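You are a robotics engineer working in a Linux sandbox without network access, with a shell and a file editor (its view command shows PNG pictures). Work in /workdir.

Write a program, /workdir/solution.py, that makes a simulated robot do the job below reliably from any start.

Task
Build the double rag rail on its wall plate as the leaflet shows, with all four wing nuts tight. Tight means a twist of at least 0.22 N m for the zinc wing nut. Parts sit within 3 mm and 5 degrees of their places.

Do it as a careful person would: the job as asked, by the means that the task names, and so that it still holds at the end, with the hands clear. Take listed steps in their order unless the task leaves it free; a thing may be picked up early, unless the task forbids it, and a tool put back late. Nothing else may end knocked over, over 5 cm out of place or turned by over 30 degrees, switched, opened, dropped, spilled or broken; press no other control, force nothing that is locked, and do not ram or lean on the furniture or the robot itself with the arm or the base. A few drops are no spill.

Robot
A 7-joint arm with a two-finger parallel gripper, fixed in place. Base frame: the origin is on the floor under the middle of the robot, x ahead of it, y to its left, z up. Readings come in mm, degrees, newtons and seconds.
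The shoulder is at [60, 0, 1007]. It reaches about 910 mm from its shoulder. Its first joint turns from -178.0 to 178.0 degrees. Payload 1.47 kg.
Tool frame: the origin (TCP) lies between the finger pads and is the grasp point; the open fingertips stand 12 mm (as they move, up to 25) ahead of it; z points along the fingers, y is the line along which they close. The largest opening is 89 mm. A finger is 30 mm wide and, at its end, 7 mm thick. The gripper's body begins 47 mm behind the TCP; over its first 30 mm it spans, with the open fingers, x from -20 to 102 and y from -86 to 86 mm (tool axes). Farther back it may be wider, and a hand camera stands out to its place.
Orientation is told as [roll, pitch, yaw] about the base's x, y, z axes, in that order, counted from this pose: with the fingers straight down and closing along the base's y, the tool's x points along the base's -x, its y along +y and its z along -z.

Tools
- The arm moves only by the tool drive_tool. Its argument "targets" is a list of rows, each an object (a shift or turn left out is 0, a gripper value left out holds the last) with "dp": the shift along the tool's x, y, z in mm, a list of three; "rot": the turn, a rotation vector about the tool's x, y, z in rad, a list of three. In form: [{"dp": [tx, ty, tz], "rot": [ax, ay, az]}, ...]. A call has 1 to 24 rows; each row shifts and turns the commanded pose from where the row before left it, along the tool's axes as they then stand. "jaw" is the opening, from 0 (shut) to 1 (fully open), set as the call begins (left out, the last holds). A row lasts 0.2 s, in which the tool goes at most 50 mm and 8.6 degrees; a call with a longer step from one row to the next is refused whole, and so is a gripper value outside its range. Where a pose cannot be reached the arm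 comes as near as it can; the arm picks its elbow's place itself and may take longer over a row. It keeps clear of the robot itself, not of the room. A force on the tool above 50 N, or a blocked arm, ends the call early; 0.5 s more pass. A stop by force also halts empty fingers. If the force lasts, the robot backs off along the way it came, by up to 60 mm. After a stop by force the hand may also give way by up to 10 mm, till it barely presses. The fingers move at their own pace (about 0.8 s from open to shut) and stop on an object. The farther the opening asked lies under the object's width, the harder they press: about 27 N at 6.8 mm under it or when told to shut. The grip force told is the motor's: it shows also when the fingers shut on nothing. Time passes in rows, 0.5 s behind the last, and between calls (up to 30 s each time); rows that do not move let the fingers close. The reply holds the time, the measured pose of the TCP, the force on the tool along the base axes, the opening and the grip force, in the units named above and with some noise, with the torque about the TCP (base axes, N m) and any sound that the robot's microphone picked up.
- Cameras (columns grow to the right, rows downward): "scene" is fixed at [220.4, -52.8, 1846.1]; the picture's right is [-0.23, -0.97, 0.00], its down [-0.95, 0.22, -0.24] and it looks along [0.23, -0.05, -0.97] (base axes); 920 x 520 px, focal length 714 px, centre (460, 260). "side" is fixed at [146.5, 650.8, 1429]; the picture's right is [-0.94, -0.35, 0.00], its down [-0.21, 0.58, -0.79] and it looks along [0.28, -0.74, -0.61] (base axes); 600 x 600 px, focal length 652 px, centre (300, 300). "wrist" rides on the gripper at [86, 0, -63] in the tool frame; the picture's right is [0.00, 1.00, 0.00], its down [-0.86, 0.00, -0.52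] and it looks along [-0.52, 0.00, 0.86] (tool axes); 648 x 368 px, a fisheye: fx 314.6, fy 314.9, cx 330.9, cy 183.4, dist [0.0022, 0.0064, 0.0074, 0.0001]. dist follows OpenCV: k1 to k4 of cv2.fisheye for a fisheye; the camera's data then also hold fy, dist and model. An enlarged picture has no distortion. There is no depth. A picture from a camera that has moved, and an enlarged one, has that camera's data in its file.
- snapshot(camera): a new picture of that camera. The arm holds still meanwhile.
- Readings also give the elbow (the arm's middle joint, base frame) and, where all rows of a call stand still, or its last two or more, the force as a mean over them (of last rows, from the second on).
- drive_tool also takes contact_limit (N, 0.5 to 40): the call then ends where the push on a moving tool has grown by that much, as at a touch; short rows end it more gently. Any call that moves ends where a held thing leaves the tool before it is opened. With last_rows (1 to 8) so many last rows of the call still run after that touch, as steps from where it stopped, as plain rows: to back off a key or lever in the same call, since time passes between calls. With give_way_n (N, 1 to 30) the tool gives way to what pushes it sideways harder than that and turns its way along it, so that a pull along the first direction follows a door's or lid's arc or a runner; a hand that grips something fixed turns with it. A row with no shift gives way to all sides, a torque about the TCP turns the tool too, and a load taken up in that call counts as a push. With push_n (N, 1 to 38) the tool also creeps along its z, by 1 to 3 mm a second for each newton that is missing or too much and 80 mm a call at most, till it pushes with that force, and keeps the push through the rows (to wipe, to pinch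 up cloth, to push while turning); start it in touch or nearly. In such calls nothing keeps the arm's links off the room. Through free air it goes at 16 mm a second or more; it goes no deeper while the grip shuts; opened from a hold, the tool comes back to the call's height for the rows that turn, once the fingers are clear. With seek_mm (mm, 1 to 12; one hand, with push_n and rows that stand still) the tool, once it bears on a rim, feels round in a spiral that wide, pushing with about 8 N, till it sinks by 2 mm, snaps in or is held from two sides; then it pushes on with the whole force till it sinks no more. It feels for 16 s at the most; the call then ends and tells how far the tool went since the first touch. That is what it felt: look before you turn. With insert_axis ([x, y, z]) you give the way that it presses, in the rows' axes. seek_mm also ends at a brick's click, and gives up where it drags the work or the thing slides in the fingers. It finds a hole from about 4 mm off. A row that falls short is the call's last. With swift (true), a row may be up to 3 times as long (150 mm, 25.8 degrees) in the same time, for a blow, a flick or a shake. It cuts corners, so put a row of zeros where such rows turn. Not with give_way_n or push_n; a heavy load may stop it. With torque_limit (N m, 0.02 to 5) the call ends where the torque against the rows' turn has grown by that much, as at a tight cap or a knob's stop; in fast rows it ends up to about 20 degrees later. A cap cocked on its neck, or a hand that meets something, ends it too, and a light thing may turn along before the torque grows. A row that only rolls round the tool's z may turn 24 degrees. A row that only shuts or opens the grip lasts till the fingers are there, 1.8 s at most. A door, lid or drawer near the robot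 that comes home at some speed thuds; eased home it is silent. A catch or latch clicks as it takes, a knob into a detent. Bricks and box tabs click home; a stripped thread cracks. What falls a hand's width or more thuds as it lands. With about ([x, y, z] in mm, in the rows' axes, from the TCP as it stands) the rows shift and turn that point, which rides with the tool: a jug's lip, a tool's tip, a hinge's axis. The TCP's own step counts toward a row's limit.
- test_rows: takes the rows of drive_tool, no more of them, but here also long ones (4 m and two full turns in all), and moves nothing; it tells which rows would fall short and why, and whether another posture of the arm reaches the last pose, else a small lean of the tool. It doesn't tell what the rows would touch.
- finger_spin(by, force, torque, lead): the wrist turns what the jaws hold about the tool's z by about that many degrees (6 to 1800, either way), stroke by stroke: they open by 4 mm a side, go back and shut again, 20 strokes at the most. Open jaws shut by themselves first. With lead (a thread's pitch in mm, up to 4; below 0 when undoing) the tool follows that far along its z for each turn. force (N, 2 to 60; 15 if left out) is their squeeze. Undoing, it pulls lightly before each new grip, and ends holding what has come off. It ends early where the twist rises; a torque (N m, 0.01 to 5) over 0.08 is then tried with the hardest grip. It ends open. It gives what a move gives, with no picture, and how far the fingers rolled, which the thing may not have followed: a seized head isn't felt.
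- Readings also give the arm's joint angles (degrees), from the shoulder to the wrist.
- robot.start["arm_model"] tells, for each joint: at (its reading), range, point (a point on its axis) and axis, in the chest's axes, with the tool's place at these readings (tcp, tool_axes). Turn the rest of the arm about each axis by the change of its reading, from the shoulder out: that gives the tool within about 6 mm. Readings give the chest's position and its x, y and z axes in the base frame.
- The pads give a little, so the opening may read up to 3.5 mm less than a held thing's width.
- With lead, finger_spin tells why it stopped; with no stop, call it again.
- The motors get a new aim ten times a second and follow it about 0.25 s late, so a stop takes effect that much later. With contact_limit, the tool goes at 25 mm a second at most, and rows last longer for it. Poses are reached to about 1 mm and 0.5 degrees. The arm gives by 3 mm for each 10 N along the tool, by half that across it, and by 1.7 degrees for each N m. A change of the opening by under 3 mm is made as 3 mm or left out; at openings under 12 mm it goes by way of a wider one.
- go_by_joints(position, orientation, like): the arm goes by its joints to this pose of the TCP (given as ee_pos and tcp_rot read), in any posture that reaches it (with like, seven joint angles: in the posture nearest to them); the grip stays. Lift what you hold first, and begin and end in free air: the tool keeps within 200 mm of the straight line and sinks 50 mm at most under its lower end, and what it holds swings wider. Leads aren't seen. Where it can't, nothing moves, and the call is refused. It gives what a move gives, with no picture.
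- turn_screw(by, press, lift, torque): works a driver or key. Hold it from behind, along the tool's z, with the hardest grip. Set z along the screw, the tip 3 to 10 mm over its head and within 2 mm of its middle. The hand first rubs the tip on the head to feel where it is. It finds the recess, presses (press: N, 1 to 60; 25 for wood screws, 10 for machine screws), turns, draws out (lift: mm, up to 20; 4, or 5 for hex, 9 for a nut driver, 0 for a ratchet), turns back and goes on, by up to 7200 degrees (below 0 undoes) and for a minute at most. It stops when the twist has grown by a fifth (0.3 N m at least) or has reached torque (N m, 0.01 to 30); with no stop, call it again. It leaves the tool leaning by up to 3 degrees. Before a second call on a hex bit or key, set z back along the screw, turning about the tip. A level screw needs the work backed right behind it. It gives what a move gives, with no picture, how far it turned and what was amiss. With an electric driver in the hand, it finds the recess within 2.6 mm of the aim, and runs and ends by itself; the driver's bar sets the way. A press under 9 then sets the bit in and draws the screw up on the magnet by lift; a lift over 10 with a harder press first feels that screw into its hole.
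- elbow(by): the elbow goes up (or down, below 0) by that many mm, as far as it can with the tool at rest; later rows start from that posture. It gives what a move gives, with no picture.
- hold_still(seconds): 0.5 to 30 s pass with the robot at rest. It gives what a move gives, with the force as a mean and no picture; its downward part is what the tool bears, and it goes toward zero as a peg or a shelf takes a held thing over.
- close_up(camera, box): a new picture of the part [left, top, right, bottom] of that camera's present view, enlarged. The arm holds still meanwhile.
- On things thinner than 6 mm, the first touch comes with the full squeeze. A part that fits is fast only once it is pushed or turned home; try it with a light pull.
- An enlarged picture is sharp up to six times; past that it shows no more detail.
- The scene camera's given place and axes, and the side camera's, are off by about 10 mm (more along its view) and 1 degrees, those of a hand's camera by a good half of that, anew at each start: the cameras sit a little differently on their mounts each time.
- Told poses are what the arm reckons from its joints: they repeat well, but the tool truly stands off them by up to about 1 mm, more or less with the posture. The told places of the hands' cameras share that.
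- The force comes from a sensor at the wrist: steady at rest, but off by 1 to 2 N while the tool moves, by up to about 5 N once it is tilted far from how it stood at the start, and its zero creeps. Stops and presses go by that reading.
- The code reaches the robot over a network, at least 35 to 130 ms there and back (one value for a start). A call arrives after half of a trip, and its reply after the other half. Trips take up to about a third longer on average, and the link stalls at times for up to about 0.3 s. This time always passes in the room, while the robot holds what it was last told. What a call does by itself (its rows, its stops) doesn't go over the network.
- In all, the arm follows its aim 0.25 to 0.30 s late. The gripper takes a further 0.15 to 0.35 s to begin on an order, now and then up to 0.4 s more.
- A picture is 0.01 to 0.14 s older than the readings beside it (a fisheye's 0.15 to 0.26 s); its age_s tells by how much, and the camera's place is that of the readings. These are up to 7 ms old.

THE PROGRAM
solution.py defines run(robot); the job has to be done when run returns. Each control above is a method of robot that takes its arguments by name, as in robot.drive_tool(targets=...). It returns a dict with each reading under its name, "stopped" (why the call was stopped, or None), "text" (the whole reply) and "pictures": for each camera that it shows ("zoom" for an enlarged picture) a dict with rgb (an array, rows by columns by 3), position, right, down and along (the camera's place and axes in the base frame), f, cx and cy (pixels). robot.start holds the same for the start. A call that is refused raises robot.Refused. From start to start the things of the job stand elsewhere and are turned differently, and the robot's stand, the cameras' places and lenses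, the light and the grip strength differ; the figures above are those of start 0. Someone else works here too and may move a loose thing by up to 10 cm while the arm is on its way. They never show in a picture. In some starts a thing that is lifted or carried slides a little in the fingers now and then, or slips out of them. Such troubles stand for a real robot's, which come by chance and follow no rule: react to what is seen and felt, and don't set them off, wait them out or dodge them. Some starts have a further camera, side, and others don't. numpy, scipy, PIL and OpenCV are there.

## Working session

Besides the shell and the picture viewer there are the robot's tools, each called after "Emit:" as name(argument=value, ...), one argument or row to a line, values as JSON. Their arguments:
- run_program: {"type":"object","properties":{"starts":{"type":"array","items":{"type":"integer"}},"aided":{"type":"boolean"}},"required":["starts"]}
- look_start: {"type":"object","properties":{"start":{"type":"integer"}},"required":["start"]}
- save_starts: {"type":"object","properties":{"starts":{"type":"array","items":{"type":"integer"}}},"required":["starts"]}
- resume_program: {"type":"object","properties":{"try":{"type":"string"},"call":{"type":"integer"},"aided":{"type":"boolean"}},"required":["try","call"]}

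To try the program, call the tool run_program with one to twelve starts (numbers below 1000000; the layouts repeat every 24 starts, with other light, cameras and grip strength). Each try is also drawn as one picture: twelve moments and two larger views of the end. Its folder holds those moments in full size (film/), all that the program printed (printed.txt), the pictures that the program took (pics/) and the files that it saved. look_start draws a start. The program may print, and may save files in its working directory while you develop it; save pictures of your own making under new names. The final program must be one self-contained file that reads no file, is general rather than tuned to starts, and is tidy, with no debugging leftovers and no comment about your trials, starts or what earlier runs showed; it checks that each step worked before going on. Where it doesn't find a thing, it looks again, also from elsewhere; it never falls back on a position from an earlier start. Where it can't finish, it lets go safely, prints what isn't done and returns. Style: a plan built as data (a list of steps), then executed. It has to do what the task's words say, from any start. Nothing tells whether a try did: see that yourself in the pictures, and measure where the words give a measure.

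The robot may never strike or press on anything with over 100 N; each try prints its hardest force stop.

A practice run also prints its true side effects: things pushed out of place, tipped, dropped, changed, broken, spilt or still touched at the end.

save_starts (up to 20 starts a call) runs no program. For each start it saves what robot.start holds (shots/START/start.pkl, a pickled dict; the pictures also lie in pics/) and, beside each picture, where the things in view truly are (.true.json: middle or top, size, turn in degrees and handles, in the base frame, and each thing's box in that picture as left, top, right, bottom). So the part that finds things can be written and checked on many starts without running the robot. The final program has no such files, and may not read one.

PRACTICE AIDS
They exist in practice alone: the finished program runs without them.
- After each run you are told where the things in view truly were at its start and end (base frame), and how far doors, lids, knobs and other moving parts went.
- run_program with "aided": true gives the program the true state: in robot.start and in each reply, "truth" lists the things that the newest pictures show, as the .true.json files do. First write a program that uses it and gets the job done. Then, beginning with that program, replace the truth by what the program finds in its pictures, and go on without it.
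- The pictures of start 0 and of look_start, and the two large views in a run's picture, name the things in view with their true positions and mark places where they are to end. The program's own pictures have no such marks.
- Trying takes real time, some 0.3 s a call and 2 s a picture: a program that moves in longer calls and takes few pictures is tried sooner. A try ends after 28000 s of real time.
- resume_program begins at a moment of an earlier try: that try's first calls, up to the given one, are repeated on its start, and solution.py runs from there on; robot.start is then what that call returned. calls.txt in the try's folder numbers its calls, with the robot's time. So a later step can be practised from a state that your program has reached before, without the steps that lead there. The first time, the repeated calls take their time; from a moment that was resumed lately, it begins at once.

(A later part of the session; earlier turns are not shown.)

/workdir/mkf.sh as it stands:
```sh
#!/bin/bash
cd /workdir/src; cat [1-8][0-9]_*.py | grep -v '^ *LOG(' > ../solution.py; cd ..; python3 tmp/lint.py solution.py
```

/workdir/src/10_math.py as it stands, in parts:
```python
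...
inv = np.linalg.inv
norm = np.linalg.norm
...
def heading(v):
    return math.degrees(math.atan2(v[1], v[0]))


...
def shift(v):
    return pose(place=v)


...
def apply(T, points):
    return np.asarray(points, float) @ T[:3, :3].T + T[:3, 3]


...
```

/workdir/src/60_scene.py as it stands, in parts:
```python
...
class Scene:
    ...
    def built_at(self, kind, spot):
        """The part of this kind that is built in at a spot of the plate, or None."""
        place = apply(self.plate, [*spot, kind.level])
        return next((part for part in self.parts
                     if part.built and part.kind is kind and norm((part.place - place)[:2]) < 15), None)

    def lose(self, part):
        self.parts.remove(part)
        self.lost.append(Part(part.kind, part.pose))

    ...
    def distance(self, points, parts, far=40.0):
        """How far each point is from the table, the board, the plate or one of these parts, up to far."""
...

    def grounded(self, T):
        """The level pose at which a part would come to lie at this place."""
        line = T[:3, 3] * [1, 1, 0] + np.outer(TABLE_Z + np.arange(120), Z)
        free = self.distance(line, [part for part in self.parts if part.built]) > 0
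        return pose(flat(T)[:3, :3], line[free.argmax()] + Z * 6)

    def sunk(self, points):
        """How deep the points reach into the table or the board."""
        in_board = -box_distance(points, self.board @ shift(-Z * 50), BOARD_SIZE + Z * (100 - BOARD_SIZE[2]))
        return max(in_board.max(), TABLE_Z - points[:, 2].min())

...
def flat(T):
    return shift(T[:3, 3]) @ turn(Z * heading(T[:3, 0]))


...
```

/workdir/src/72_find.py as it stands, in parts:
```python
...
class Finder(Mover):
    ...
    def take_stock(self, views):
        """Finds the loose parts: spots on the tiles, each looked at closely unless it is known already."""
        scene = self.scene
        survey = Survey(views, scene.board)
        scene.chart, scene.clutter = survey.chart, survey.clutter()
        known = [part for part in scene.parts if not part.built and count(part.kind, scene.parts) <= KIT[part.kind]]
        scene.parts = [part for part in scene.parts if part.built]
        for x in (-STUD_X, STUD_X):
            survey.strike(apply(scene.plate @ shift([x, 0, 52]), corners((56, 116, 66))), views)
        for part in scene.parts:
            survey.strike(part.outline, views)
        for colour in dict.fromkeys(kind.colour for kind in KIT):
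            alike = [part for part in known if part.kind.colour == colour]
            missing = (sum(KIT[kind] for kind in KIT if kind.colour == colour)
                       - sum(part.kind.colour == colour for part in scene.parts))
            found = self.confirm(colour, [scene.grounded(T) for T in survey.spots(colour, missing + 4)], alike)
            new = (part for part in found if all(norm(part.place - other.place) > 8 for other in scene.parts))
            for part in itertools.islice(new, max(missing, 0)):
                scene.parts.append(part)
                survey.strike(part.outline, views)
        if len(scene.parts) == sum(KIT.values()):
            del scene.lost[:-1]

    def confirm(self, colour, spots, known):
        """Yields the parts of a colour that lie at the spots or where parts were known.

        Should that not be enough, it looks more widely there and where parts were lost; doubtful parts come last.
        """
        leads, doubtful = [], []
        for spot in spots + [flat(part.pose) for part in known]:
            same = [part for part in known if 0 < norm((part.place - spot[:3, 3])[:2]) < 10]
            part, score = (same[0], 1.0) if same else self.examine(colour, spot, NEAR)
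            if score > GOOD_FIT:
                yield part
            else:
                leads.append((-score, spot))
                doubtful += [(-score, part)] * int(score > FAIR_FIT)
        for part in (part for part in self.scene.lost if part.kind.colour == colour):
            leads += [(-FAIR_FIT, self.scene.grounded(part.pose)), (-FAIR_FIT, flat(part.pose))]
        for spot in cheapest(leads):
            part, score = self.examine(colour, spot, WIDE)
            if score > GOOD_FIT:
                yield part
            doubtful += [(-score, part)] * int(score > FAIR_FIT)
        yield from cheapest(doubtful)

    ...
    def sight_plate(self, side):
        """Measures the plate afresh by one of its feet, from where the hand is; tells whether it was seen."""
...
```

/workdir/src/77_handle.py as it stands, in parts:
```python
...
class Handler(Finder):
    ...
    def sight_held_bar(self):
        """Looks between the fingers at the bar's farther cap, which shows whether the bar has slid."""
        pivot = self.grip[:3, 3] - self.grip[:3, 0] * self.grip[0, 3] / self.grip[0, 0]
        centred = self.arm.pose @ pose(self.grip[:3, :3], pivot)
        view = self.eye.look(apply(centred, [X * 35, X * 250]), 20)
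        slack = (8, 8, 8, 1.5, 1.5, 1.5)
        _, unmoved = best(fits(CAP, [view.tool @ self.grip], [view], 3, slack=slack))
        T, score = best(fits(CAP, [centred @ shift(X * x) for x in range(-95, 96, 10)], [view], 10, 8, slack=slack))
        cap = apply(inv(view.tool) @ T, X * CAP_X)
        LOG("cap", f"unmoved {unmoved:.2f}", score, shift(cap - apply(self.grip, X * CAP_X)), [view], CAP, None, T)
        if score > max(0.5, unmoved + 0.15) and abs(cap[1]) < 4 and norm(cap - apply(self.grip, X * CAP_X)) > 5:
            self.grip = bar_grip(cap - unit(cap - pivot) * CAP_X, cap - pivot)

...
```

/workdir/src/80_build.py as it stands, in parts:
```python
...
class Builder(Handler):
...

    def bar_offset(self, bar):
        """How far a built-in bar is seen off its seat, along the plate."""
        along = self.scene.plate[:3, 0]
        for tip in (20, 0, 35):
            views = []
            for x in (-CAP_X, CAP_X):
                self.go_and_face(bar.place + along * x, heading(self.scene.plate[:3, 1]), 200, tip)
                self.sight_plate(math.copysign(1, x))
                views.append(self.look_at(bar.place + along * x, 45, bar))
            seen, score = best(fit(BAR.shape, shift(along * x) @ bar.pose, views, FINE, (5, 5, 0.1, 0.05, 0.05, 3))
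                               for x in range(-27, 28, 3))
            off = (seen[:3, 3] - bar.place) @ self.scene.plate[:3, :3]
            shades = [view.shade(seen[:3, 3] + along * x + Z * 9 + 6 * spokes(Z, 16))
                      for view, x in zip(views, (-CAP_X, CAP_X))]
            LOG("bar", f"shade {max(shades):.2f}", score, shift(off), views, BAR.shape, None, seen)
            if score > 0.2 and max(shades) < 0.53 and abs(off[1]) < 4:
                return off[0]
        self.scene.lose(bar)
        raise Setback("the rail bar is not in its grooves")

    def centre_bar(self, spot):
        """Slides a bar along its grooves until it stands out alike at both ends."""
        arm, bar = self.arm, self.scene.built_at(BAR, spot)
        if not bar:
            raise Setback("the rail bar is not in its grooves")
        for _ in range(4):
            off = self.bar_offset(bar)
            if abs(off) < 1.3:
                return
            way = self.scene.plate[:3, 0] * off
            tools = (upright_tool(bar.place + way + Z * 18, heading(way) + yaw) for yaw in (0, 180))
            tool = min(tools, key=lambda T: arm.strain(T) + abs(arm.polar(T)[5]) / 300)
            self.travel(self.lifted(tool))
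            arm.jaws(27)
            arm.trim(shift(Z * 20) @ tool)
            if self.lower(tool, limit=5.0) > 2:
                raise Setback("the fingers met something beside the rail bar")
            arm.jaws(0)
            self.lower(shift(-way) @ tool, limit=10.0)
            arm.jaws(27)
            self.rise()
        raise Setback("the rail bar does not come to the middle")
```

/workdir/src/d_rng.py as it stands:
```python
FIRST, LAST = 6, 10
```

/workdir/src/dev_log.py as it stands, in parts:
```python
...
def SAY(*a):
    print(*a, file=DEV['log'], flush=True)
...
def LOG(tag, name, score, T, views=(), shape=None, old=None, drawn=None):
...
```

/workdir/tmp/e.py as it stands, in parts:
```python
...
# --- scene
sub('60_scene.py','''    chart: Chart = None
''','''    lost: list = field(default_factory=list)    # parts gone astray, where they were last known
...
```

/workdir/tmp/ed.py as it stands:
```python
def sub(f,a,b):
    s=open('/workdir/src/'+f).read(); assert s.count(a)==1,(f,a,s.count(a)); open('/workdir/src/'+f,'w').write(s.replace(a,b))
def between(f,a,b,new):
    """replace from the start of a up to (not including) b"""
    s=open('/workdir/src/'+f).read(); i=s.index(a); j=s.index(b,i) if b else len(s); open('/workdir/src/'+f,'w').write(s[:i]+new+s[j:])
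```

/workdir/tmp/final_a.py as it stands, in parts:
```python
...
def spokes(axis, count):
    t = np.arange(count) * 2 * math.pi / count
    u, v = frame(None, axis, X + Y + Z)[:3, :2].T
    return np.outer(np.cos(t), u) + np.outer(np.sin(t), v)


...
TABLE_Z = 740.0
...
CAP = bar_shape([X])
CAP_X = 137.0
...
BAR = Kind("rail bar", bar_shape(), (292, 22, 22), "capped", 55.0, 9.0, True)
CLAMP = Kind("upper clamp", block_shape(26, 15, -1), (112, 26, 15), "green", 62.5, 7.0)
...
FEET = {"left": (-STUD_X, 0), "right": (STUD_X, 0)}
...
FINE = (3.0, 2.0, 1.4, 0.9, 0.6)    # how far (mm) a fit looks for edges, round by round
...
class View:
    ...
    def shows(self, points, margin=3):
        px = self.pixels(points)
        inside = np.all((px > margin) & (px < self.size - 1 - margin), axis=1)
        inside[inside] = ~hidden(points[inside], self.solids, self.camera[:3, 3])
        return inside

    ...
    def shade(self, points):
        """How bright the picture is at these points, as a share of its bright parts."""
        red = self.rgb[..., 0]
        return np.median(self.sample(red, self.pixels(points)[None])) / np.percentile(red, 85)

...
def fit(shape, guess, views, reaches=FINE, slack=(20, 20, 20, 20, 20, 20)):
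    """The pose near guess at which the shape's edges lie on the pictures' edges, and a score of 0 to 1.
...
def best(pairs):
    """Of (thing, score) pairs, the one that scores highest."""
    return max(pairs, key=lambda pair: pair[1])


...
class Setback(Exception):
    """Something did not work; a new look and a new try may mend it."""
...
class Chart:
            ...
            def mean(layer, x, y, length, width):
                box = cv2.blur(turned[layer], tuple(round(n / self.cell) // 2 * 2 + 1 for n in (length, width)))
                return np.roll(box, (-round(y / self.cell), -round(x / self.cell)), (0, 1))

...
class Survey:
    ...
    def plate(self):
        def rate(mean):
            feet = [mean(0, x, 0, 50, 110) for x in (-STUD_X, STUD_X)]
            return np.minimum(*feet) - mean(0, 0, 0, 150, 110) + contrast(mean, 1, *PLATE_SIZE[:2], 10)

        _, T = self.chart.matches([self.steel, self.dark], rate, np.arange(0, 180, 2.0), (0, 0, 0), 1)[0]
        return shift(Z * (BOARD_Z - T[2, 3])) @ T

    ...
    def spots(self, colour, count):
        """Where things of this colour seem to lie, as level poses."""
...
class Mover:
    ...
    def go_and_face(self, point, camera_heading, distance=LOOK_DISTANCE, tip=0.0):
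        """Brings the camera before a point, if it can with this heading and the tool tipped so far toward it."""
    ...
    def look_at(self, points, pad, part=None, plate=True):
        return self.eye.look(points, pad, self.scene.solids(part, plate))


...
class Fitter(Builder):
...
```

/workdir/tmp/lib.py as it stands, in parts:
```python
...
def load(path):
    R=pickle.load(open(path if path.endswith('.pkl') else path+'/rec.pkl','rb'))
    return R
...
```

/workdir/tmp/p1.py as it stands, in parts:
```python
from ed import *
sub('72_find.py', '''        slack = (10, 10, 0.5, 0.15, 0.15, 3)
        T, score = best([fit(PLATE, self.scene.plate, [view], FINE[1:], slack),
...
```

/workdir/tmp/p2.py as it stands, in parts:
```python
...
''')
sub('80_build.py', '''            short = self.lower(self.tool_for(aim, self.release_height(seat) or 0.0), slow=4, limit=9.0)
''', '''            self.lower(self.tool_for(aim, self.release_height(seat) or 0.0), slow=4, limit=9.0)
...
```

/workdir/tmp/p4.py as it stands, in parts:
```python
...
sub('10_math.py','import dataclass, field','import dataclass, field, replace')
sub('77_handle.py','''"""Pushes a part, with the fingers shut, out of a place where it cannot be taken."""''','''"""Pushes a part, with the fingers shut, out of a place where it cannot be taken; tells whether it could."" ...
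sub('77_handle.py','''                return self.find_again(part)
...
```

View /workdir/tmp/a.png

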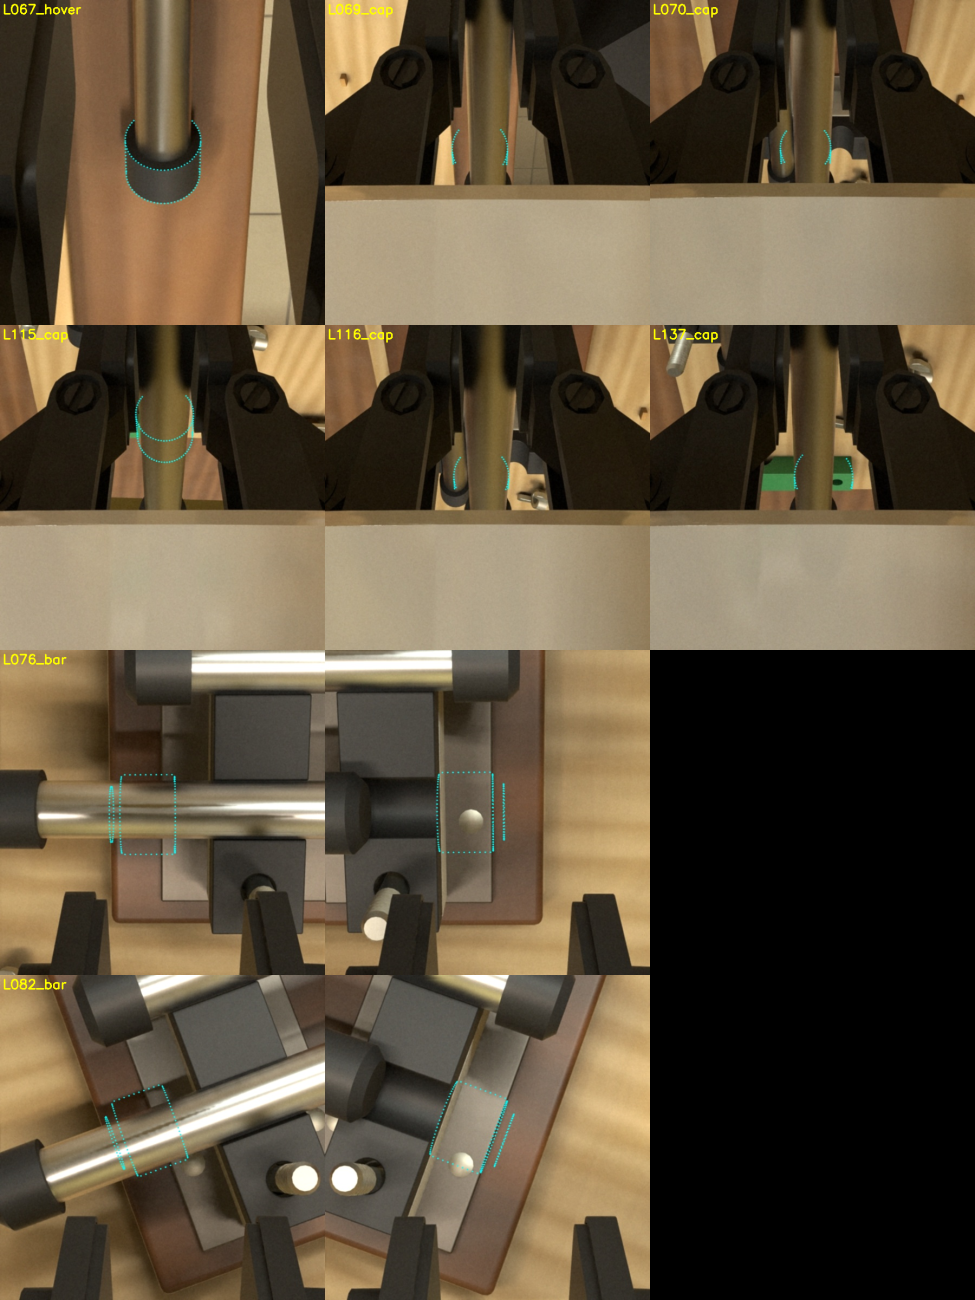

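```bash
cd /workdir/tmp; cat > p3.py <<'EOF'
from ed import *
sub('77_handle.py', '''        if score > max(0.5, unmoved + 0.15) and abs(cap[1]) < 4 and norm(cap - apply(self.grip, X * CAP_X)) > 5:
''', '''        plain = score > max(0.65, unmoved + 0.15) and view.shows(apply(T, CAP.points)).mean() > 0.6
        if plain and abs(cap[1]) < 2.5 and norm(cap - apply(self.grip, X * CAP_X)) > 5:
''')
sub('77_handle.py', '''LOG("cap", f"unmoved {unmoved:.2f}", score''', '''LOG("cap", f"unmoved {unmoved:.2f} vis {view.shows(apply(T, CAP.points)).mean():.2f}", score''')
sub('77_handle.py', '''"""Looks between the fingers at the bar's farther cap, which shows whether the bar has slid."""''',
 '''"""Looks between the fingers at the bar's farther cap; if plainly seen, it tells how far the bar has slid."""''')
between('80_build.py', '    def bar_offset(self, bar):', '            way = self.scene.plate[:3, 0] * off', '''    def bar_offset(self, bar):
        """How far a built-in bar is seen off its seat, along the plate; None if it is not seen in its grooves."""
        along = self.scene.plate[:3, 0]
        for tip, guess, span in ((20, 0, 27), (0, 0, 27), (35, 0, 27), (20, -36, 9), (20, 36, 9)):
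            views = []
            for x in (-CAP_X, CAP_X):
                cap = bar.place + along * (x + guess)
                self.go_and_face(cap, heading(self.scene.plate[:3, 1]), 200, tip)
                self.sight_plate(math.copysign(1, x))
                views.append(self.look_at(cap, 45, bar))
            seen, score = best(fit(BAR.shape, shift(along * x) @ bar.pose, views, FINE, (5, 5, 0.1, 0.05, 0.05, 3))
                               for x in range(guess - span, guess + span + 1, 3))
            off = (seen[:3, 3] - bar.place) @ self.scene.plate[:3, :3]
            shades = [view.shade(seen[:3, 3] + along * x + Z * 9 + 6 * spokes(Z, 16))
                      for view, x in zip(views, (-CAP_X, CAP_X))]
            LOG("bar", f"shade {max(shades):.2f}", score, shift(off), views, BAR.shape, None, seen)
            if score > 0.2 and max(shades) < 0.53 and abs(off[1]) < 4:
                return off[0]
        return None

    def centre_bar(self, spot):
        """Slides a bar along its grooves until it stands out alike at both ends."""
        arm, bar = self.arm, self.scene.built_at(BAR, spot)
        for _ in range(5):
            off = self.bar_offset(bar)
            if off is None:
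                break
            if abs(off) < 1.3:
                return
''')
sub('80_build.py', '''        raise Setback("the rail bar does not come to the middle")
''', '''        if not self.scene.built_at(CLAMP, FEET["left"]):    # it can still be taken out and laid in anew
            self.scene.lose(bar)
        raise Setback("the rail bar does not lie rightly in its grooves")
''')
between('60_scene.py', '    def grounded(self, T):', '    def sunk(', '''    def floor_at(self, point):
        """The height of the table, the board or what is built, whichever is uppermost at a point."""
        line = point * [1, 1, 0] + np.outer(TABLE_Z + np.arange(120), Z)
        return TABLE_Z + np.argmax(self.distance(line, [part for part in self.parts if part.built]) > 0)

    def grounded(self, T, colour):
        """The level pose at which a part would come to lie at this place; a bar rests on both its halves."""
        spot, reaches = flat(T), range(0, 141 if colour == BAR.colour else 1, 10)
        floors = [max(self.floor_at(apply(spot, X * side * x)) for x in reaches) for side in (-1, 1)]
        return shift(Z * (np.mean(floors) + 6 - spot[2, 3])) @ spot

''')
sub('72_find.py', '''            found = self.confirm(colour, [scene.grounded(T) for T in survey.spots(colour, missing + 4)], alike)
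''', '''            found = self.confirm(colour, [scene.grounded(T, colour) for T in survey.spots(colour, missing + 4)], alike)
''')
sub('72_find.py', 'self.scene.grounded(part.pose)', 'self.scene.grounded(part.pose, colour)')
EOF
python3 p3.py; cd ..; grep -n grounded src/[1-8]*.py | cut -c1-150; ./mkf.sh
cat > src/d_off.py <<'EOF'
_shb = Fitter.sight_held_bar
OFFS = [-40, 62]
def shb(self):
    _shb(self)
    if OFFS and not getattr(self.held, 'faked', False):
        self.held.faked = True
        self.grip = self.grip @ shift(X * OFFS.pop(0))
        SAY('faked')
Fitter.sight_held_bar = shb
EOF
echo "FIRST, LAST = 6, 9" > src/d_rng.py; ./mkr.sh 037_start119 5 d_full.py d_rng.py d_off.py d_res.py
```

```text
src/60_scene.py:114:    def grounded(self, T, colour):
src/72_find.py:79:            found = self.confirm(colour, [scene.grounded(T, colour) for T in survey.spots(colour, missing + 4)], alike)
src/72_find.py:102:            leads += [(-FAIR_FIT, self.scene.grounded(part.pose, colour)), (-FAIR_FIT, flat(part.pose))]
lines 2175 False
runs/037_start119 call 279
```

```bash
cd /workdir; ls runs | tail -3; tail -22 solution.py | cut -c1-140; python3 -c "import solution; print('ok')"; sed -n '/def sight_held_bar/,/def let_go/p' src/77_handle.py | cut -c1-150
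```

```text
037_start118
037_start119
037_start97
    try:
        _run(Counted(robot))
    except Exception:
        SAY(traceback.format_exc()); print(traceback.format_exc()[-400:])
FIRST, LAST = 6, 9
_shb = Fitter.sight_held_bar
OFFS = [-40, 62]
def shb(self):
    _shb(self)
    if OFFS and not getattr(self.held, 'faked', False):
        self.held.faked = True
        self.grip = self.grip @ shift(X * OFFS.pop(0))
        SAY('faked')
Fitter.sight_held_bar = shb
def run(robot):
    B = RESTORE(Fitter, Counted(robot), STATE)
    try:
        for step in PLAN[FIRST:LAST]:
            if not carry_out(B, *step): break
        B.stand_clear()
    except Exception:
        SAY(traceback.format_exc()); print(traceback.format_exc()[-400:])
ok
    def sight_held_bar(self):
        """Looks between the fingers at the bar's farther cap; if plainly seen, it tells how far the bar has slid."""
        pivot = self.grip[:3, 3] - self.grip[:3, 0] * self.grip[0, 3] / self.grip[0, 0]
        centred = self.arm.pose @ pose(self.grip[:3, :3], pivot)
        view = self.eye.look(apply(centred, [X * 35, X * 250]), 20)
        slack = (8, 8, 8, 1.5, 1.5, 1.5)
        _, unmoved = best(fits(CAP, [view.tool @ self.grip], [view], 3, slack=slack))
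        T, score = best(fits(CAP, [centred @ shift(X * x) for x in range(-95, 96, 10)], [view], 10, 8, slack=slack))
        cap = apply(inv(view.tool) @ T, X * CAP_X)
        LOG("cap", f"unmoved {unmoved:.2f} vis {view.shows(apply(T, CAP.points)).mean():.2f}", score, shift(cap - apply(self.grip, X * CAP_X)), [view]
        plain = score > max(0.65, unmoved + 0.15) and view.shows(apply(T, CAP.points)).mean() > 0.6
        if plain and abs(cap[1]) < 2.5 and norm(cap - apply(self.grip, X * CAP_X)) > 5:
            self.grip = bar_grip(cap - unit(cap - pivot) * CAP_X, cap - pivot)

    def let_go(self, spare=5.0, built=False):
```

Emit:
resume_program(
  try="037_start119",
  call=279,
)

```text
start 119: the program ran to its end; ended at 693 s after 277 calls; force stops 0; side effects: none; picture: runs/038_start119/film.png
truly, at the start (base frame, mm): wall plate middle [472.0, 325.0, 791.0], turned -45.0 degrees; spacer block middle [328.0, 478.0, 759.0], turned -45.0 degrees; lower saddle middle [325.0, 580.0, 756.0], turned -36.0 degrees; upper clamp middle [240.0, 566.0, 756.0], turned -45.0 degrees; steel strap middle [142.0, 470.0, 760.0], turned -45.0 degrees; rail bar middle [393.0, 246.0, 760.0], turned -45.0 degrees; spacer block middle [711.0, 92.0, 759.0], turned -45.0 degrees; lower saddle middle [614.0, 167.0, 756.0], turned -64.0 degrees; upper clamp middle [668.0, 136.0, 756.0], turned -45.0 degrees; steel strap middle [615.0, -5.0, 760.0], turned -45.0 degrees; rail bar middle [360.0, 105.0, 751.0], turned -45.0 degrees; zinc wing nut middle [256.0, 478.0, 757.0], turned 105.0 degrees; zinc wing nut middle [261.0, 407.0, 757.0], turned 124.0 degrees; zinc wing nut middle [596.0, 71.0, 757.0], turned 27.0 degrees; zinc wing nut middle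 [447.0, 118.0, 757.0], turned 22.0 degrees
truly, at the end (base frame, mm): wall plate middle [472.0, 326.0, 791.0], turned -45.0 degrees; spacer block middle [396.0, 404.0, 780.0], turned -45.0 degrees; lower saddle middle [551.0, 247.0, 797.0], turned -45.0 degrees; upper clamp middle [394.0, 403.0, 813.0], turned -45.0 degrees; steel strap middle [142.0, 470.0, 760.0], turned -45.0 degrees; rail bar middle [487.0, 339.0, 805.0], turned -45.0 degrees; spacer block middle [550.0, 248.0, 780.0], turned -45.0 degrees; lower saddle middle [395.0, 403.0, 797.0], turned -45.0 degrees; upper clamp middle [668.0, 136.0, 756.0], turned -45.0 degrees; steel strap middle [615.0, -5.0, 760.0], turned -45.0 degrees; rail bar middle [458.0, 312.0, 805.0], turned -45.0 degrees; zinc wing nut middle [256.0, 478.0, 757.0], turned 105.0 degrees; zinc wing nut middle [261.0, 407.0, 757.0], turned 124.0 degrees; zinc wing nut middle [596.0, 71.0, 757.0], turned 27.0 degrees; zinc wing nut middle [447.0, 118.0, 757.0], turned 22.0 degrees; rail board middle [430.0, 283.0, 749.0], turned -45.0 degrees
Could not lay in the near rail bar: the rail bar does not lie rightly in its grooves.
```

```bash
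cd /workdir; grep -v -E "^   call| plate " runs/038_start119/log.txt | sed 's/0.00 \[0. 0. 0.\] \[0. 0. 0.\]//' | cut -c1-150
```

```text
  1 c280 t0 grasp open 28 width 16 bite 9.0 polar [413.  36. 778.   0.   0. -82.] 0.00 [ 0.   0.  18.1] [-179.9   -0.    -0. ]
  2 c285 t391 hover rail bar 0.80 [391.7 245.8 759.6] [ -0.1  -0.4 -45.1] moved [-0.9  0.5 -0.6] [-0.3 -0.3  0.1]
  3 c289 t400 shut width 15.9 force 22.2 [-0.4, -0.2, 0.5] 0.00 [ 1.2 -0.4 17.5] [180.    0.3  -0.5]
  4 c293 t404 cap unmoved 0.00 vis 0.94 0.28 [77.5  0.7  0.5] [0. 0. 0.]
faked
  5 c297 t408 cap unmoved 0.30 vis 0.87 0.34 [33.8  3.   0.7] [0. 0. 0.]
  7 c304 t415 entered [-0.3, 0.0, -1.3] 0.00 [ -0.4  -0.2 -36.1] [ 0.1 -0.2 -0.1]
  8 c305 t419 seated h 0.0 [-1.6, -1.1, 5.6] 0.00 [-0.4 -0.3 -3.5] [ 0.2  0.2 -0.1]
 11 c318 t431 bar shade 0.76 0.30 [-4.9  2.6 -0. ] [0. 0. 0.]
 14 c328 t438 bar shade 0.79 0.28 [ 8.9 -3.9  0. ] [0. 0. 0.]
 17 c338 t448 bar shade 0.84 0.29 [-4.6 -2.5 -0. ] [0. 0. 0.]
 20 c348 t457 bar shade 0.42 0.34 [-40.8  -0.7  -0. ] [0. 0. 0.]
 23 c371 t485 bar shade 0.32 0.45 [ 0.9 -0.9 -0. ] [0. 0. 0.]
##### 6 lay in the far rail bar True t 485.2 cpu 5
== checkpoint 6 call 371
 24 c372 t485 grasp open 28 width 16 bite 9.0 polar [317.  19. 769.   0.   0. -64.] 0.00 [-0.   0.  18.1] [-179.9    0.    -0. ]
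 25 c377 t493 hover rail bar 0.81 [358.7 104.9 750.5] [ -0.1  -0.4 -45. ] moved [-0.6  0.7 -0.6] [-0.3 -0.3  0. ]
 26 c381 t501 shut width 15.9 force 22.1 [-0.1, -0.2, 0.1] 0.00 [ 0.7 -0.4 16.8] [-179.7    0.3    0.1]
 27 c385 t506 cap unmoved 0.00 vis 0.53 0.58 [41.  -3.2 -3.3] [0. 0. 0.]
faked
 28 c389 t510 cap unmoved 0.00 vis 0.63 0.50 [93.7 -2.5  4. ] [0. 0. 0.]
 30 c398 t519 entered [-0.2, 0.1, -1.3] 0.00 [ -0.2  -0.1 -35.8] [-0.2 -0.   0. ]
 31 c399 t523 seated h 0.0 [-0.9, -0.5, 1.5] 0.00 [-0.3 -0.7 -0.8] [0.4 0.3 0.1]
 34 c412 t535 bar shade 0.80 0.29 [ 5.8  0.3 -0. ] [0. 0. 0.]
 37 c422 t542 bar shade 0.84 0.33 [ 5.4 -0.6  0. ] [0. 0. 0.]
 40 c432 t550 bar shade 0.89 0.25 [ 4.3  0.6 -0. ] [0. 0. 0.]
 43 c442 t558 bar shade 0.87 0.16 [-30.1   1.3   0. ] [0. 0. 0.]
 46 c452 t565 bar shade 0.76 0.18 [32.3  1.3  0. ] [0. 0. 0.]
 47 c452 t565 !!! lay in the near rail bar: the rail bar does not lie rightly in its grooves 
 49 c482 t600 examine rail bar 0.58 [506.  262.7 799.8] [ -3.5  -8.5 -45.1]
 50 c483 t600 grasp open 28 width 16 bite 9.0 polar [517.  31. 818.  -9.  -2. -76.] 0.00 [ 0.   0.  18.1] [-180.   -0.    0.]
 51 c488 t609 hover rail bar 0.74 [505.4 263.4 799.6] [ -3.7  -8.9 -45.1] moved [-0.6  0.7 -0.2] [-0.2 -0.2  0. ]
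 52 c492 t618 shut width 15.9 force 22.0 [-0.6, 0.0, -0.3] 0.00 [ 1.6 -0.1 17.9] [-180.    0.    0.]
 53 c496 t622 cap unmoved 0.00 vis 0.44 0.65 [25.4  3.1  0.3] [0. 0. 0.]
 54 c500 t625 cap unmoved 0.00 vis 0.72 0.49 [34.4 -2.5  3.3] [0. 0. 0.]
 56 c505 t632 entered [-0.1, 0.3, -1.1] 0.00 [ -1.1   0.1 -37.5] [-0.   0.1 -0.1]
 57 c506 t636 seated h 0.0 [-0.2, -0.3, -0.5] 0.00 [-0.7  0.2 -0.7] [-0.  -0.  -0.1]
 60 c519 t647 bar shade 0.33 0.45 [-1.  -0.1  0. ] [0. 0. 0.]
##### 7 lay in the near rail bar True t 647.1 cpu 17
== checkpoint 7 call 519
 61 c520 t647 grasp open 38 width 26 bite 7.0 polar [593.  72. 782.   0.  -0. -27.] 0.00 [-0.   0.  25.3] [180.  -0.   0.]
 62 c524 t654 hover upper clamp 0.81 [241.  564.7 756.5] [ 0.6 -0.3 44.9] moved [ 0.6  0.1 -0.1] [ 0.2 -0.4 -0.1]
 63 c528 t662 shut width 26.0 force 22.6 [-0.2, -0.1, 0.0] 0.00 [ 0.2  0.1 25.1] [179.8   0.4  -0.7]
 64 c532 t667 held upper clamp 0.78 [-0.3  0.2 25.9] [179.4   0.2   0.2] moved [-0.5  0.   0.8] [-0.4 -0.6 -0.1]
 65 c536 t671 held upper clamp 0.76 [-0.3  0.2 25.9] [179.4   0.1   0.2] moved [ 0.1 -0.  -0. ] [-0.  0. -0.]
 67 c547 t682 entered [-0.3, 0.1, -0.2] 0.00 [  0.5  -0.1 -25.8] [ 0.  -0.1  0. ]
 68 c548 t685 seated h 3.0 [-0.4, -0.2, -0.4] 0.00 [ 0.3 -0.1 -3.2] [ 0.  -0.1  0. ]
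 69 c553 t689 check upper clamp 0.82 [-0.2  0.3  0.7] [ 0.  0. -0.]
##### 8 put on the left upper clamp True t 689.2 cpu 18
== checkpoint 8 call 553
```

```bash
cd /workdir; sed -i 's/if plain and abs(cap\[1\]) < 2.5 and/if plain and abs(cap[1]) < 2 and/; s/plain = score > max(0.65,/plain = score > max(0.68,/' src/77_handle.py; f=runs/037_start102/log.txt; l=$(grep -n "checkpoint 16 " $f | cut -d: -f1); sed -n "$l,+42p" $f | sed 's/0.00 \[0. 0. 0.\] \[0. 0. 0.\]//; s/ | ft_torque.*//; s/{.contact_limit.: //' | cut -c1-190; grep -h "" /dev/null; python3 - <<'E'
import pickle,numpy as np
s=pickle.load(open('/workdir/runs/037_start102/state_16.pkl','rb'))
np.set_printoptions(precision=1,suppress=True)
for n,T,b in s['parts']:
    if not b: print(n,T[:3,3],(np.linalg.inv(s['board'])@T)[:3,3])
E
```

```text
== checkpoint 16 call 982
249 c983 t1504 grasp open 49 width 37 bite 6.25 polar [476.   3. 769. -23.  19.  50.] 0.00 [ 4.1  0.  21.9] [-93.4  89.9 -52.9]
250 c987 t1514 hover wing nut 0.62 [530.4  19.5 748.2] [ 34.9 105.8 106.5] moved [-0.9 -2.2  0.1] [ 0.8  2.  -0.3]
251 c987 t1514 !!! screw on the far right wing nut: the wing nut has rolled 
252 c1009 t1540 plate  0.75 [550.4 313.6 749.4] [  0.5  -0.3 -44.2] moved [ 0.7  1.7 -0.4] [0.1 0.  0. ]
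253 c1017 t1552 examine wing nut 0.50 [530.7  21.2 748. ] [ 31.1 109.7 102.3]
254 c1018 t1552 grasp open 49 width 37 bite 5.5 polar [ 476.    3.  769.  -23.   19. -129.] 0.00 [-4.   0.  21.9] [-85.3 -91.3  52.2]
255 c1024 t1572 hover wing nut 0.76 [530.6  19.7 747.9] [ 31.6 105.5 104.7] moved [-0.1 -1.5 -0. ] [ 3.1 -1.6 -1.2]
   call 1027 drive_tool np.float64(6.0)} t: 1577.8 | ee_pos: [538.4, 29.5, 778.1] | tcp_rot: [-0.5, 29.9, 54.8] | contact_force: [-1.7, 1.0, 0.0]
   call 1028 drive_tool np.float64(6.0)} t: 1579.1 | ee_pos: [538.4, 29.9, 778.4] | tcp_rot: [0.2, 30.1, 54.6] | contact_force: [-1.5, 0.2, 0.8]
256 c1029 t1581 !!! screw on the far right wing nut: the fingers met something beside the wing nut 
257 c1052 t1611 plate  0.76 [550.4 313.6 749.7] [  0.5  -0.2 -44.3] moved [-0.  -0.   0.3] [ 0.1  0.  -0. ]
258 c1060 t1622 examine wing nut 0.50 [531.3  21.4 748.2] [-86.2  26.6 -30. ]
259 c1061 t1622 grasp open 49 width 37 bite 7.0 polar [474.   3. 769. -16.  13.  51.] 0.00 [ 3.8  0.  20.4] [82.9 85.6 56.8]
260 c1065 t1635 hover wing nut 0.59 [530.3  20.3 748.1] [-86.4  27.9 -28.8] moved [-1.  -1.2 -0.1] [ 0.3  1.6 -0.1]
   call 1068 drive_tool np.float64(5.210100716628343)} t: 1641.0 | ee_pos: [534.4, 26.7, 777.4] | tcp_rot: [0.1, -19.8, -126.2] | contact_force: [-1.3, 0.6, 0.3]
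   call 1069 drive_tool np.float64(5.210100716628343)} t: 1642.7 | ee_pos: [534.9, 25.3, 777.1] | tcp_rot: [0.2, -19.5, -125.9] | contact_force: [-1.3, 1.4, 0.8]
261 c1070 t1645 !!! screw on the far right wing nut: the fingers met something beside the wing nut 
262 c1089 t1665 twisted [131.6, -41.4, -111.8, 70.9, -20.7, 65.5, -35.4] 0.00 [ 735.5    1.5 1097.5] [-151.1  -62.1  -40.8]
263 c1091 t1673 untwisted [-0.7, 20.7, 1.2, 64.5, -0.5, 95.1, -44.3] 0.00 [ 622.2    1.3 1120.6] [-166.3  -68.6    0.4]
264 c1095 t1677 plate  0.76 [551.  313.4 749.9] [  0.5  -0.3 -44.2] moved [ 0.6 -0.2  0.2] [-0.  -0.1  0. ]
265 c1103 t1688 examine wing nut 0.52 [531.3  20.8 748.1] [-86.1  29.  -28.3]
266 c1104 t1688 grasp open 42 width 37 bite 3.25 polar [474.   3. 771.  -8.   6.  51.] 0.00 [ 0.6 -0.  23.7] [77.3 76.6 64.5]
267 c1108 t1701 hover wing nut 0.59 [530.5  19.5 748.1] [-85.8  29.  -28.7] moved [-0.8 -1.4  0. ] [ 0.1 -0.3 -0.3]
   call 1111 drive_tool np.float64(4.368240888334652)} t: 1707.3 | ee_pos: [533.6, 22.8, 777.1] | tcp_rot: [0.0, -10.2, -126.6] | contact_force: [-1.2, 0.3, 0.1]
   call 1112 drive_tool np.float64(4.368240888334652)} t: 1708.9 | ee_pos: [533.4, 22.8, 777.0] | tcp_rot: [0.3, -10.1, -126.6] | contact_force: [-0.6, 0.5, -0.8]
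268 c1113 t1712 !!! screw on the far right wing nut: the fingers met something beside the wing nut 
269 c1136 t1740 plate  0.76 [550.5 313.6 749.7] [  0.6  -0.3 -44.3] moved [-0.5  0.2 -0.2] [ 0.  0. -0.]
270 c1144 t1751 examine wing nut 0.52 [531.2  21.3 748. ] [-87.7  28.5 -28.8]
271 c1145 t1751 grasp open 49 width 37 bite 6.25 polar [476.   3. 769. -23.  19.  50.] 0.00 [ 4.1 -0.  22.2] [89.6 90.4 52.7]
272 c1149 t1764 hover wing nut 0.63 [530.1  19.5 748.1] [-86.3  28.7 -28.8] moved [-1.1 -1.7  0.1] [ 1.4 -0.3 -0.2]
273 c1155 t1775 shut width 37.9 force 24.9 [-0.4, 0.5, 2.1] 0.00 [ 4.5 -0.5 22.7] [91.1 91.3 52.4]
274 c1159 t1780 held wing nut 0.77 [ 4.5 -0.3 22.4] [91.4 91.7 54.6] moved [ 0.   0.2 -0.3] [ 1.6 -0.2  1. ]
275 c1160 t1780 berth [450.  19. 778.  32.   0.  92.] 0.00 [480.2 161.3 761.4] [-27.9  -4.1  20.8]
   call 1166 drive_tool np.float64(5.62906609925391)} t: 1792.0 | ee_pos: [485.5, 147.0, 779.3] | tcp_rot: [1.3, 31.5, -68.2] | contact_force: [-0.8, 0.2, -0.5]
   call 1167 drive_tool np.float64(5.62906609925391)} t: 1793.7 | ee_pos: [485.5, 147.0, 779.3] | tcp_rot: [1.3, 31.5, -68.2] | contact_force: [-0.5, 0.5, -0.4]
276 c1167 t1794 short  1.18 [479.9 161.6 762.6] [-28.1  -4.1  20.9]
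277 c1177 t1808 examine wing nut 0.43 [481.9 159.9 758.8] [   2.2    0.5 -158.8]
278 c1178 t1808 grasp open 28 width 16 bite 5.5 polar [447.  21. 778.   0. -12.   0.] 0.00 [-0.   0.  19.3] [  0. 170.   0.]
279 c1182 t1818 hover wing nut 0.49 [481.6 159.3 758.8] [   1.3    0.7 -159. ] moved [-0.4 -0.5  0. ] [ 0.   0.7 -0.2]
   call 1185 drive_tool np.float64(4.506388985916734)} t: 1824.7 | ee_pos: [477.0, 158.1, 778.7] | tcp_rot: [-0.4, 11.7, -159.0] | contact_force: [-0.8, 0.4, -0.5]
   call 1186 drive_tool np.float64(4.506388985916734)} t: 1825.9 | ee_pos: [477.1, 158.0, 778.7] | tcp_rot: [-0.4, 11.6, -159.0] | contact_force: [-0.5, 0.9, -1.3]
280 c1187 t1827 shut width 16.1 force 24.8 [-0.7, 0.7, -0.7] 0.00 [ 0.5  0.7 20.6] [ -0.1 169.4  -0.1]
wing nut [531.3  21.7 748.2] [ 190.7 -163.5   -0.8]
```

```bash
cd /workdir; for d in runs/035* runs/037*; do echo "$(basename $d) $(grep -E '^ *[0-9]+ c[0-9]+ t[0-9]+ plate' $d/log.txt | sed -n '1p;$p' | sed 's/.*plate  //; s/moved.*//' | tr '\n' '|') nuts $(grep -E '^ *[0-9]+ c[0-9]+ t[0-9]+ nut ' $d/log.txt | tail -8 | sed 's/.*nut  [0-9.]* \[//; s/\].*//' | awk '{printf "%s ", $3}')"; done; grep -E '^ *[0-9]+ c[0-9]+ t[0-9]+ plate' runs/037_start102/log.txt | sed 's/plate  //' | cut -c1-125
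```

```text
035_start50 0.76 [459.8 -69.4 748.9] [  0.    0.1 -89.9] |0.79 [459.1 -69.6 749.5] [ -0.    0.1 -90.5] | nuts 0.9 0.8 0.8 0.8 0.9 0.8 0.8 0.5 
035_start51 0.75 [562.6 -19.5 749. ] [ -0.    0.1 -90.1] |0.76 [561.  -19.9 749.2] [ -0.1   0.  -90.7] | nuts 0.9 0.8 0.7 0.6 0.7 0.7 0.9 0.7 
035_start52 0.71 [445.2 417.8 748.8] [  0.1   0.1 -44.8] |0.71 [442.4 416.1 749.3] [  0.1   0.  -45.6] | nuts 0.9 0.6 0.8 0.8 0.6 0.8 0.6 0.6 
035_start55 0.71 [ 503.2 -168.3  749.2] [  0.    0.2 -91.4] |0.76 [ 501.6 -167.7  749.8] [ -0.    0.1 -92.2] | nuts 0.9 0.8 1.1 0.7 0.8 0.7 0.7 0.6 
035_start56 0.75 [509.8 -69.7 749. ] [  0.    0.1 -90.1] |0.79 [508.8 -69.1 749.2] [  0.   -0.1 -91. ] | nuts 1. 0.8 0.7 0.7 0.8 0.7 0.7 0.7 
035_start57 0.72 [409.8 381.9 749. ] [  0.    0.1 -44.9] |0.78 [407.5 381.1 749.5] [ -0.    0.  -45.1] | nuts 1.1 0.9 0.8 1. 0.8 1. 1. 1. 
035_start58 0.74 [464.9 396.9 749. ] [  0.    0.  -41.9] |0.48 [466.5 396.2 751.8] [  0.3  -0.3 -42.4] | nuts 
035_start61 0.70 [510.1 -69.9 748.9] [  0.    0.1 -90. ] |0.72 [509.6 -67.2 749.3] [  0.    0.  -90.9] | nuts 0.9 0.5 0.5 0.5 0.7 0.6 0.3 0.3 
035_start62 0.75 [445.1 344.5 748.7] [  0.    0.1 -46.4] |0.72 [444.6 343.5 749. ] [  0.1   0.  -46.5] | nuts 0.9 0.8 0.9 0.8 0.9 0.8 0.7 0.7 
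035_start66 0.72 [ 456.2 -193.7  748.8] [  0.1   0.  -92.9] |0.73 [ 454.6 -190.8  748.8] [ -0.1  -0.1 -93.4] | nuts 1. 0.9 0.9 0.6 0.8 0.7 0.7 0.6 
035_start69 0.79 [389.  401.2 748.6] [  0.    0.1 -48.7] |0.74 [388.1 399.9 748.7] [  0.1  -0.  -49.4] | nuts 0.7 0.9 0.9 1. 0.9 0.9 1.1 1. 
035_start72 0.72 [ 509.6 -119.7  749.6] [  0.    0.1 -89.6] |0.72 [ 505.6 -119.3  749.6] [ -0.1  -0.1 -89.5] | nuts 0.9 0.9 1. 0.8 0.7 0.6 0.5 0.7 
037_start101 0.73 [516.6 268.2 749.3] [ -0.    0.1 -44.2] |0.77 [516.1 267.1 749.7] [  0.    0.1 -44.1] | nuts 0.8 0.6 0.8 0.8 0.7 0.9 0.8 0.6 
037_start102 0.73 [551.6 313.8 749.5] [  0.4  -0.1 -44.4] |0.70 [550.5 311.3 749.9] [  0.4  -0.3 -44.6] | nuts 1.2 0.8 0.8 1.1 0.7 0.9 0.8 0.6 
037_start107 0.71 [556.  303.4 748.7] [ -0.    0.  -45.5] |0.75 [556.6 302.3 749.1] [ -0.   -0.1 -46.1] | nuts 1. 0.8 0.9 0.7 1. 0.8 0.8 0.7 
037_start108 0.71 [545.4 230.6 749.1] [  0.    0.  -45.2] |0.75 [542.9 229.3 749.3] [ -0.1  -0.  -45.9] | nuts 0.9 0.7 0.8 0.8 0.7 0.6 0.7 0.5 
037_start111 0.68 [551.9 240.  749.5] [  0.1   0.  -45. ] |0.76 [552.9 237.8 750.1] [  0.   -0.2 -45.4] | nuts 0.9 0.7 0.7 0.7 0.7 0.7 0.6 0.5 
037_start112 0.77 [411.2 363.8 749. ] [  0.2  -0.  -45.6] |0.75 [410.2 363.5 748.9] [  0.2  -0.1 -45.9] | nuts 1. 0.9 0.8 0.7 0.8 0.8 0.7 0.7 
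037_start113 0.71 [ 534.5 -151.1  749.4] [  0.1   0.  -87. ] |0.76 [ 531.3 -149.8  749.9] [  0.1  -0.  -87.6] | nuts 0.9 0.7 0.9 0.9 0.9 0.8 0.5 0.6 
037_start115 0.72 [515.8 275.7 749. ] [ -0.    0.1 -45. ] |0.76 [514.5 274.6 749.3] [ -0.    0.  -45.7] | nuts 0.9 0.7 0.8 0.8 0.8 0.8 0.6 0.5 
037_start116 0.66 [506.9 -79.6 749. ] [  0.1   0.1 -91.7] |0.70 [504.5 -78.  749. ] [  0.   -0.1 -92.2] | nuts 0.8 0.7 0.7 0.8 0.7 0.5 0.6 0.8 
037_start118 0.74 [ 509.9 -170.1  749.2] [  0.    0.1 -90. ] |0.76 [ 508.6 -169.8  749.5] [  0.  -0. -91.] | nuts 0.8 0.8 0.8 0.7 0.7 0.7 0.6 0.6 
037_start119 0.77 [472.1 324.5 748.9] [ -0.1   0.1 -45.1] |0.78 [472.1 324.5 749. ] [  0.1  -0.  -45.2] | nuts 
037_start97 0.75 [510.1 -20.  748.9] [  0.1   0.  -90. ] |0.74 [509.2 -19.8 749.1] [  0.1  -0.1 -90.4] | nuts 0.9 0.9 0.9 0.7 0.7 0.9 0.8 0.8 
 29 c219 t312 0.73 [551.6 313.8 749.5] [  0.4  -0.1 -44.4] moved [-0.5 -0.2  0.2] [0.1 0.  0.1]
 38 c249 t354 0.71 [551.7 313.2 749.6] [  0.3  -0.4 -44.6] moved [ 0.1 -0.7  0.1] [-0.1 -0.2 -0.1]
 47 c285 t403 0.69 [551.8 313.7 749.6] [  0.4  -0.2 -44.5] moved [0.2 0.5 0. ] [0.1 0.1 0.1]
 56 c317 t446 0.71 [551.5 313.4 749.7] [  0.4  -0.4 -44.5] moved [-0.3 -0.4  0. ] [-0.  -0.2  0. ]
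 65 c348 t490 0.74 [551.9 313.5 749.7] [  0.4  -0.4 -44.5] moved [0.3 0.2 0. ] [-0. -0. -0.]
 68 c360 t510 0.72 [552.8 314.5 749.9] [  0.4  -0.4 -44.5] moved [1.  1.  0.2] [ 0.  -0.   0.1]
 69 c365 t515 0.74 [551.7 312.9 749.9] [  0.4  -0.4 -44.5] moved [-1.1 -1.6  0. ] [-0.  0. -0.]
 76 c385 t541 0.74 [551.8 313.4 749.9] [  0.4  -0.4 -44.5] moved [0.1 0.4 0. ] [-0. -0. -0.]
 79 c399 t560 0.85 [552.4 314.7 750.1] [  0.4  -0.4 -44.5] moved [0.6 1.3 0.2] [0. 0. 0.]
 80 c404 t564 0.88 [551.9 313.  749.7] [  0.4  -0.4 -44.5] moved [-0.5 -1.8 -0.4] [-0. -0. -0.]
 87 c423 t590 0.80 [552.5 314.  749.8] [  0.5  -0.4 -44.5] moved [0.5 1.  0.1] [0.1 0.  0. ]
 96 c455 t634 0.71 [551.7 313.5 749.5] [  0.5  -0.4 -44.5] moved [-0.7 -0.5 -0.2] [-0. -0. -0.]
105 c491 t681 0.72 [551.8 313.9 749.8] [  0.5  -0.3 -44.5] moved [0.1 0.4 0.3] [0.1 0.1 0. ]
114 c521 t721 0.72 [551.5 313.5 749.6] [  0.5  -0.3 -44.5] moved [-0.3 -0.4 -0.2] [-0. -0. -0.]
118 c539 t742 0.78 [552.9 314.6 749.9] [  0.5  -0.4 -44.5] moved [1.4 1.2 0.3] [-0. -0.  0.]
119 c544 t747 0.84 [552.5 313.2 749.7] [  0.4  -0.4 -44.6] moved [-0.4 -1.5 -0.2] [-0.  -0.  -0.1]
121 c549 t752 0.86 [552.4 314.8 749.9] [  0.5  -0.4 -44.5] moved [-0.1  1.7  0.2] [0.  0.  0.1]
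122 c554 t756 0.92 [551.7 313.2 749.8] [  0.4  -0.4 -44.5] moved [-0.7 -1.6 -0.1] [-0. -0. -0.]
124 c570 t778 0.86 [552.6 314.6 750.1] [  0.5  -0.4 -44.5] moved [0.9 1.3 0.2] [0. 0. 0.]
125 c575 t782 0.92 [551.7 313.3 749.8] [  0.5  -0.4 -44.6] moved [-0.9 -1.3 -0.2] [ 0.   0.  -0.1]
140 c632 t890 0.85 [552.  313.9 749.9] [  0.5  -0.3 -44.4] moved [0.3 0.7 0. ] [0.  0.1 0.1]
143 c648 t913 0.71 [551.9 314.1 749.8] [  0.5  -0.4 -44.3] moved [-0.1  0.2 -0.1] [ 0.  -0.1  0.1]
165 c715 t1039 0.80 [551.6 314.1 750. ] [  0.5  -0.3 -44.3] moved [-0.3  0.   0.2] [ 0.  0. -0.]
179 c765 t1128 0.65 [552.1 313.1 749.8] [  0.5  -0.3 -44.3] moved [ 0.5 -1.1 -0.2] [-0.  0.  0.]
182 c779 t1149 0.80 [550.9 312.8 749.9] [  0.4  -0.3 -44.1] moved [-1.1 -0.3  0.1] [-0.1  0.   0.2]
207 c849 t1276 0.75 [551.  313.  749.8] [  0.4  -0.3 -44. ] moved [ 0.1  0.2 -0.1] [ 0.  -0.   0.1]
221 c896 t1354 0.69 [550.1 312.  749.6] [  0.4  -0.3 -44. ] moved [-0.9 -1.  -0.2] [-0.  0. -0.]
224 c913 t1379 0.73 [550.  311.7 749.8] [  0.4  -0.3 -44.1] moved [-0.2 -0.3  0.2] [-0.  -0.  -0.1]
247 c981 t1504 0.86 [549.7 311.8 749.8] [  0.4  -0.4 -44.3] moved [-0.3  0.1  0.1] [-0.  -0.1 -0.2]
252 c1009 t1540 0.75 [550.4 313.6 749.4] [  0.5  -0.3 -44.2] moved [ 0.7  1.7 -0.4] [0.1 0.  0. ]
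257 c1052 t1611 0.76 [550.4 313.6 749.7] [  0.5  -0.2 -44.3] moved [-0.  -0.   0.3] [ 0.1  0.  -0. ]
264 c1095 t1677 0.76 [551.  313.4 749.9] [  0.5  -0.3 -44.2] moved [ 0.6 -0.2  0.2] [-0.  -0.1  0. ]
269 c1136 t1740 0.76 [550.5 313.6 749.7] [  0.6  -0.3 -44.3] moved [-0.5  0.2 -0.2] [ 0.  0. -0.]
290 c1228 t1886 0.69 [550.2 311.7 749.5] [  0.5  -0.2 -44.2] moved [-0.4 -2.  -0.3] [-0.   0.   0.1]
293 c1244 t1911 0.76 [551.3 311.8 749.5] [  0.4  -0.4 -45.1] moved [1.1 0.1 0. ] [-0.2 -0.1 -0.9]
316 c1313 t2033 0.70 [550.6 311.  749.6] [  0.4  -0.4 -44.5] moved [-0.7 -0.8  0.1] [-0.  -0.   0.5]
318 c1318 t2038 0.84 [550.5 312.7 749.9] [  0.4  -0.3 -44.5] moved [-0.1  1.7  0.3] [0.1 0.  0. ]
328 c1338 t2062 0.76 [550.4 312.6 749.8] [  0.5  -0.3 -44.4] moved [-0.  -0.1 -0.1] [0.1 0.  0.1]
330 c1343 t2066 0.71 [550.8 312.4 749.7] [  0.5  -0.2 -44.6] moved [ 0.4 -0.3 -0.1] [-0.   0.1 -0.1]
338 c1361 t2086 0.74 [550.8 312.4 749.6] [  0.5  -0.2 -44.5] moved [ 0.   0.1 -0.1] [0. 0. 0.]
340 c1366 t2092 0.87 [550.  311.4 749.8] [  0.5  -0.3 -44.6] moved [-0.9 -1.   0.2] [-0. -0. -0.]
348 c1384 t2113 0.88 [549.6 311.9 749.9] [  0.5  -0.3 -44.6] moved [-0.4  0.5  0.1] [-0. -0. -0.]
350 c1389 t2117 0.76 [550.5 311.4 750. ] [  0.4  -0.3 -44.6] moved [ 0.9 -0.5  0.2] [-0.1  0.  -0. ]
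358 c1407 t2138 0.70 [550.5 311.3 749.9] [  0.4  -0.3 -44.6] moved [-0.  -0.1 -0.2] [-0.  0.  0.]
```

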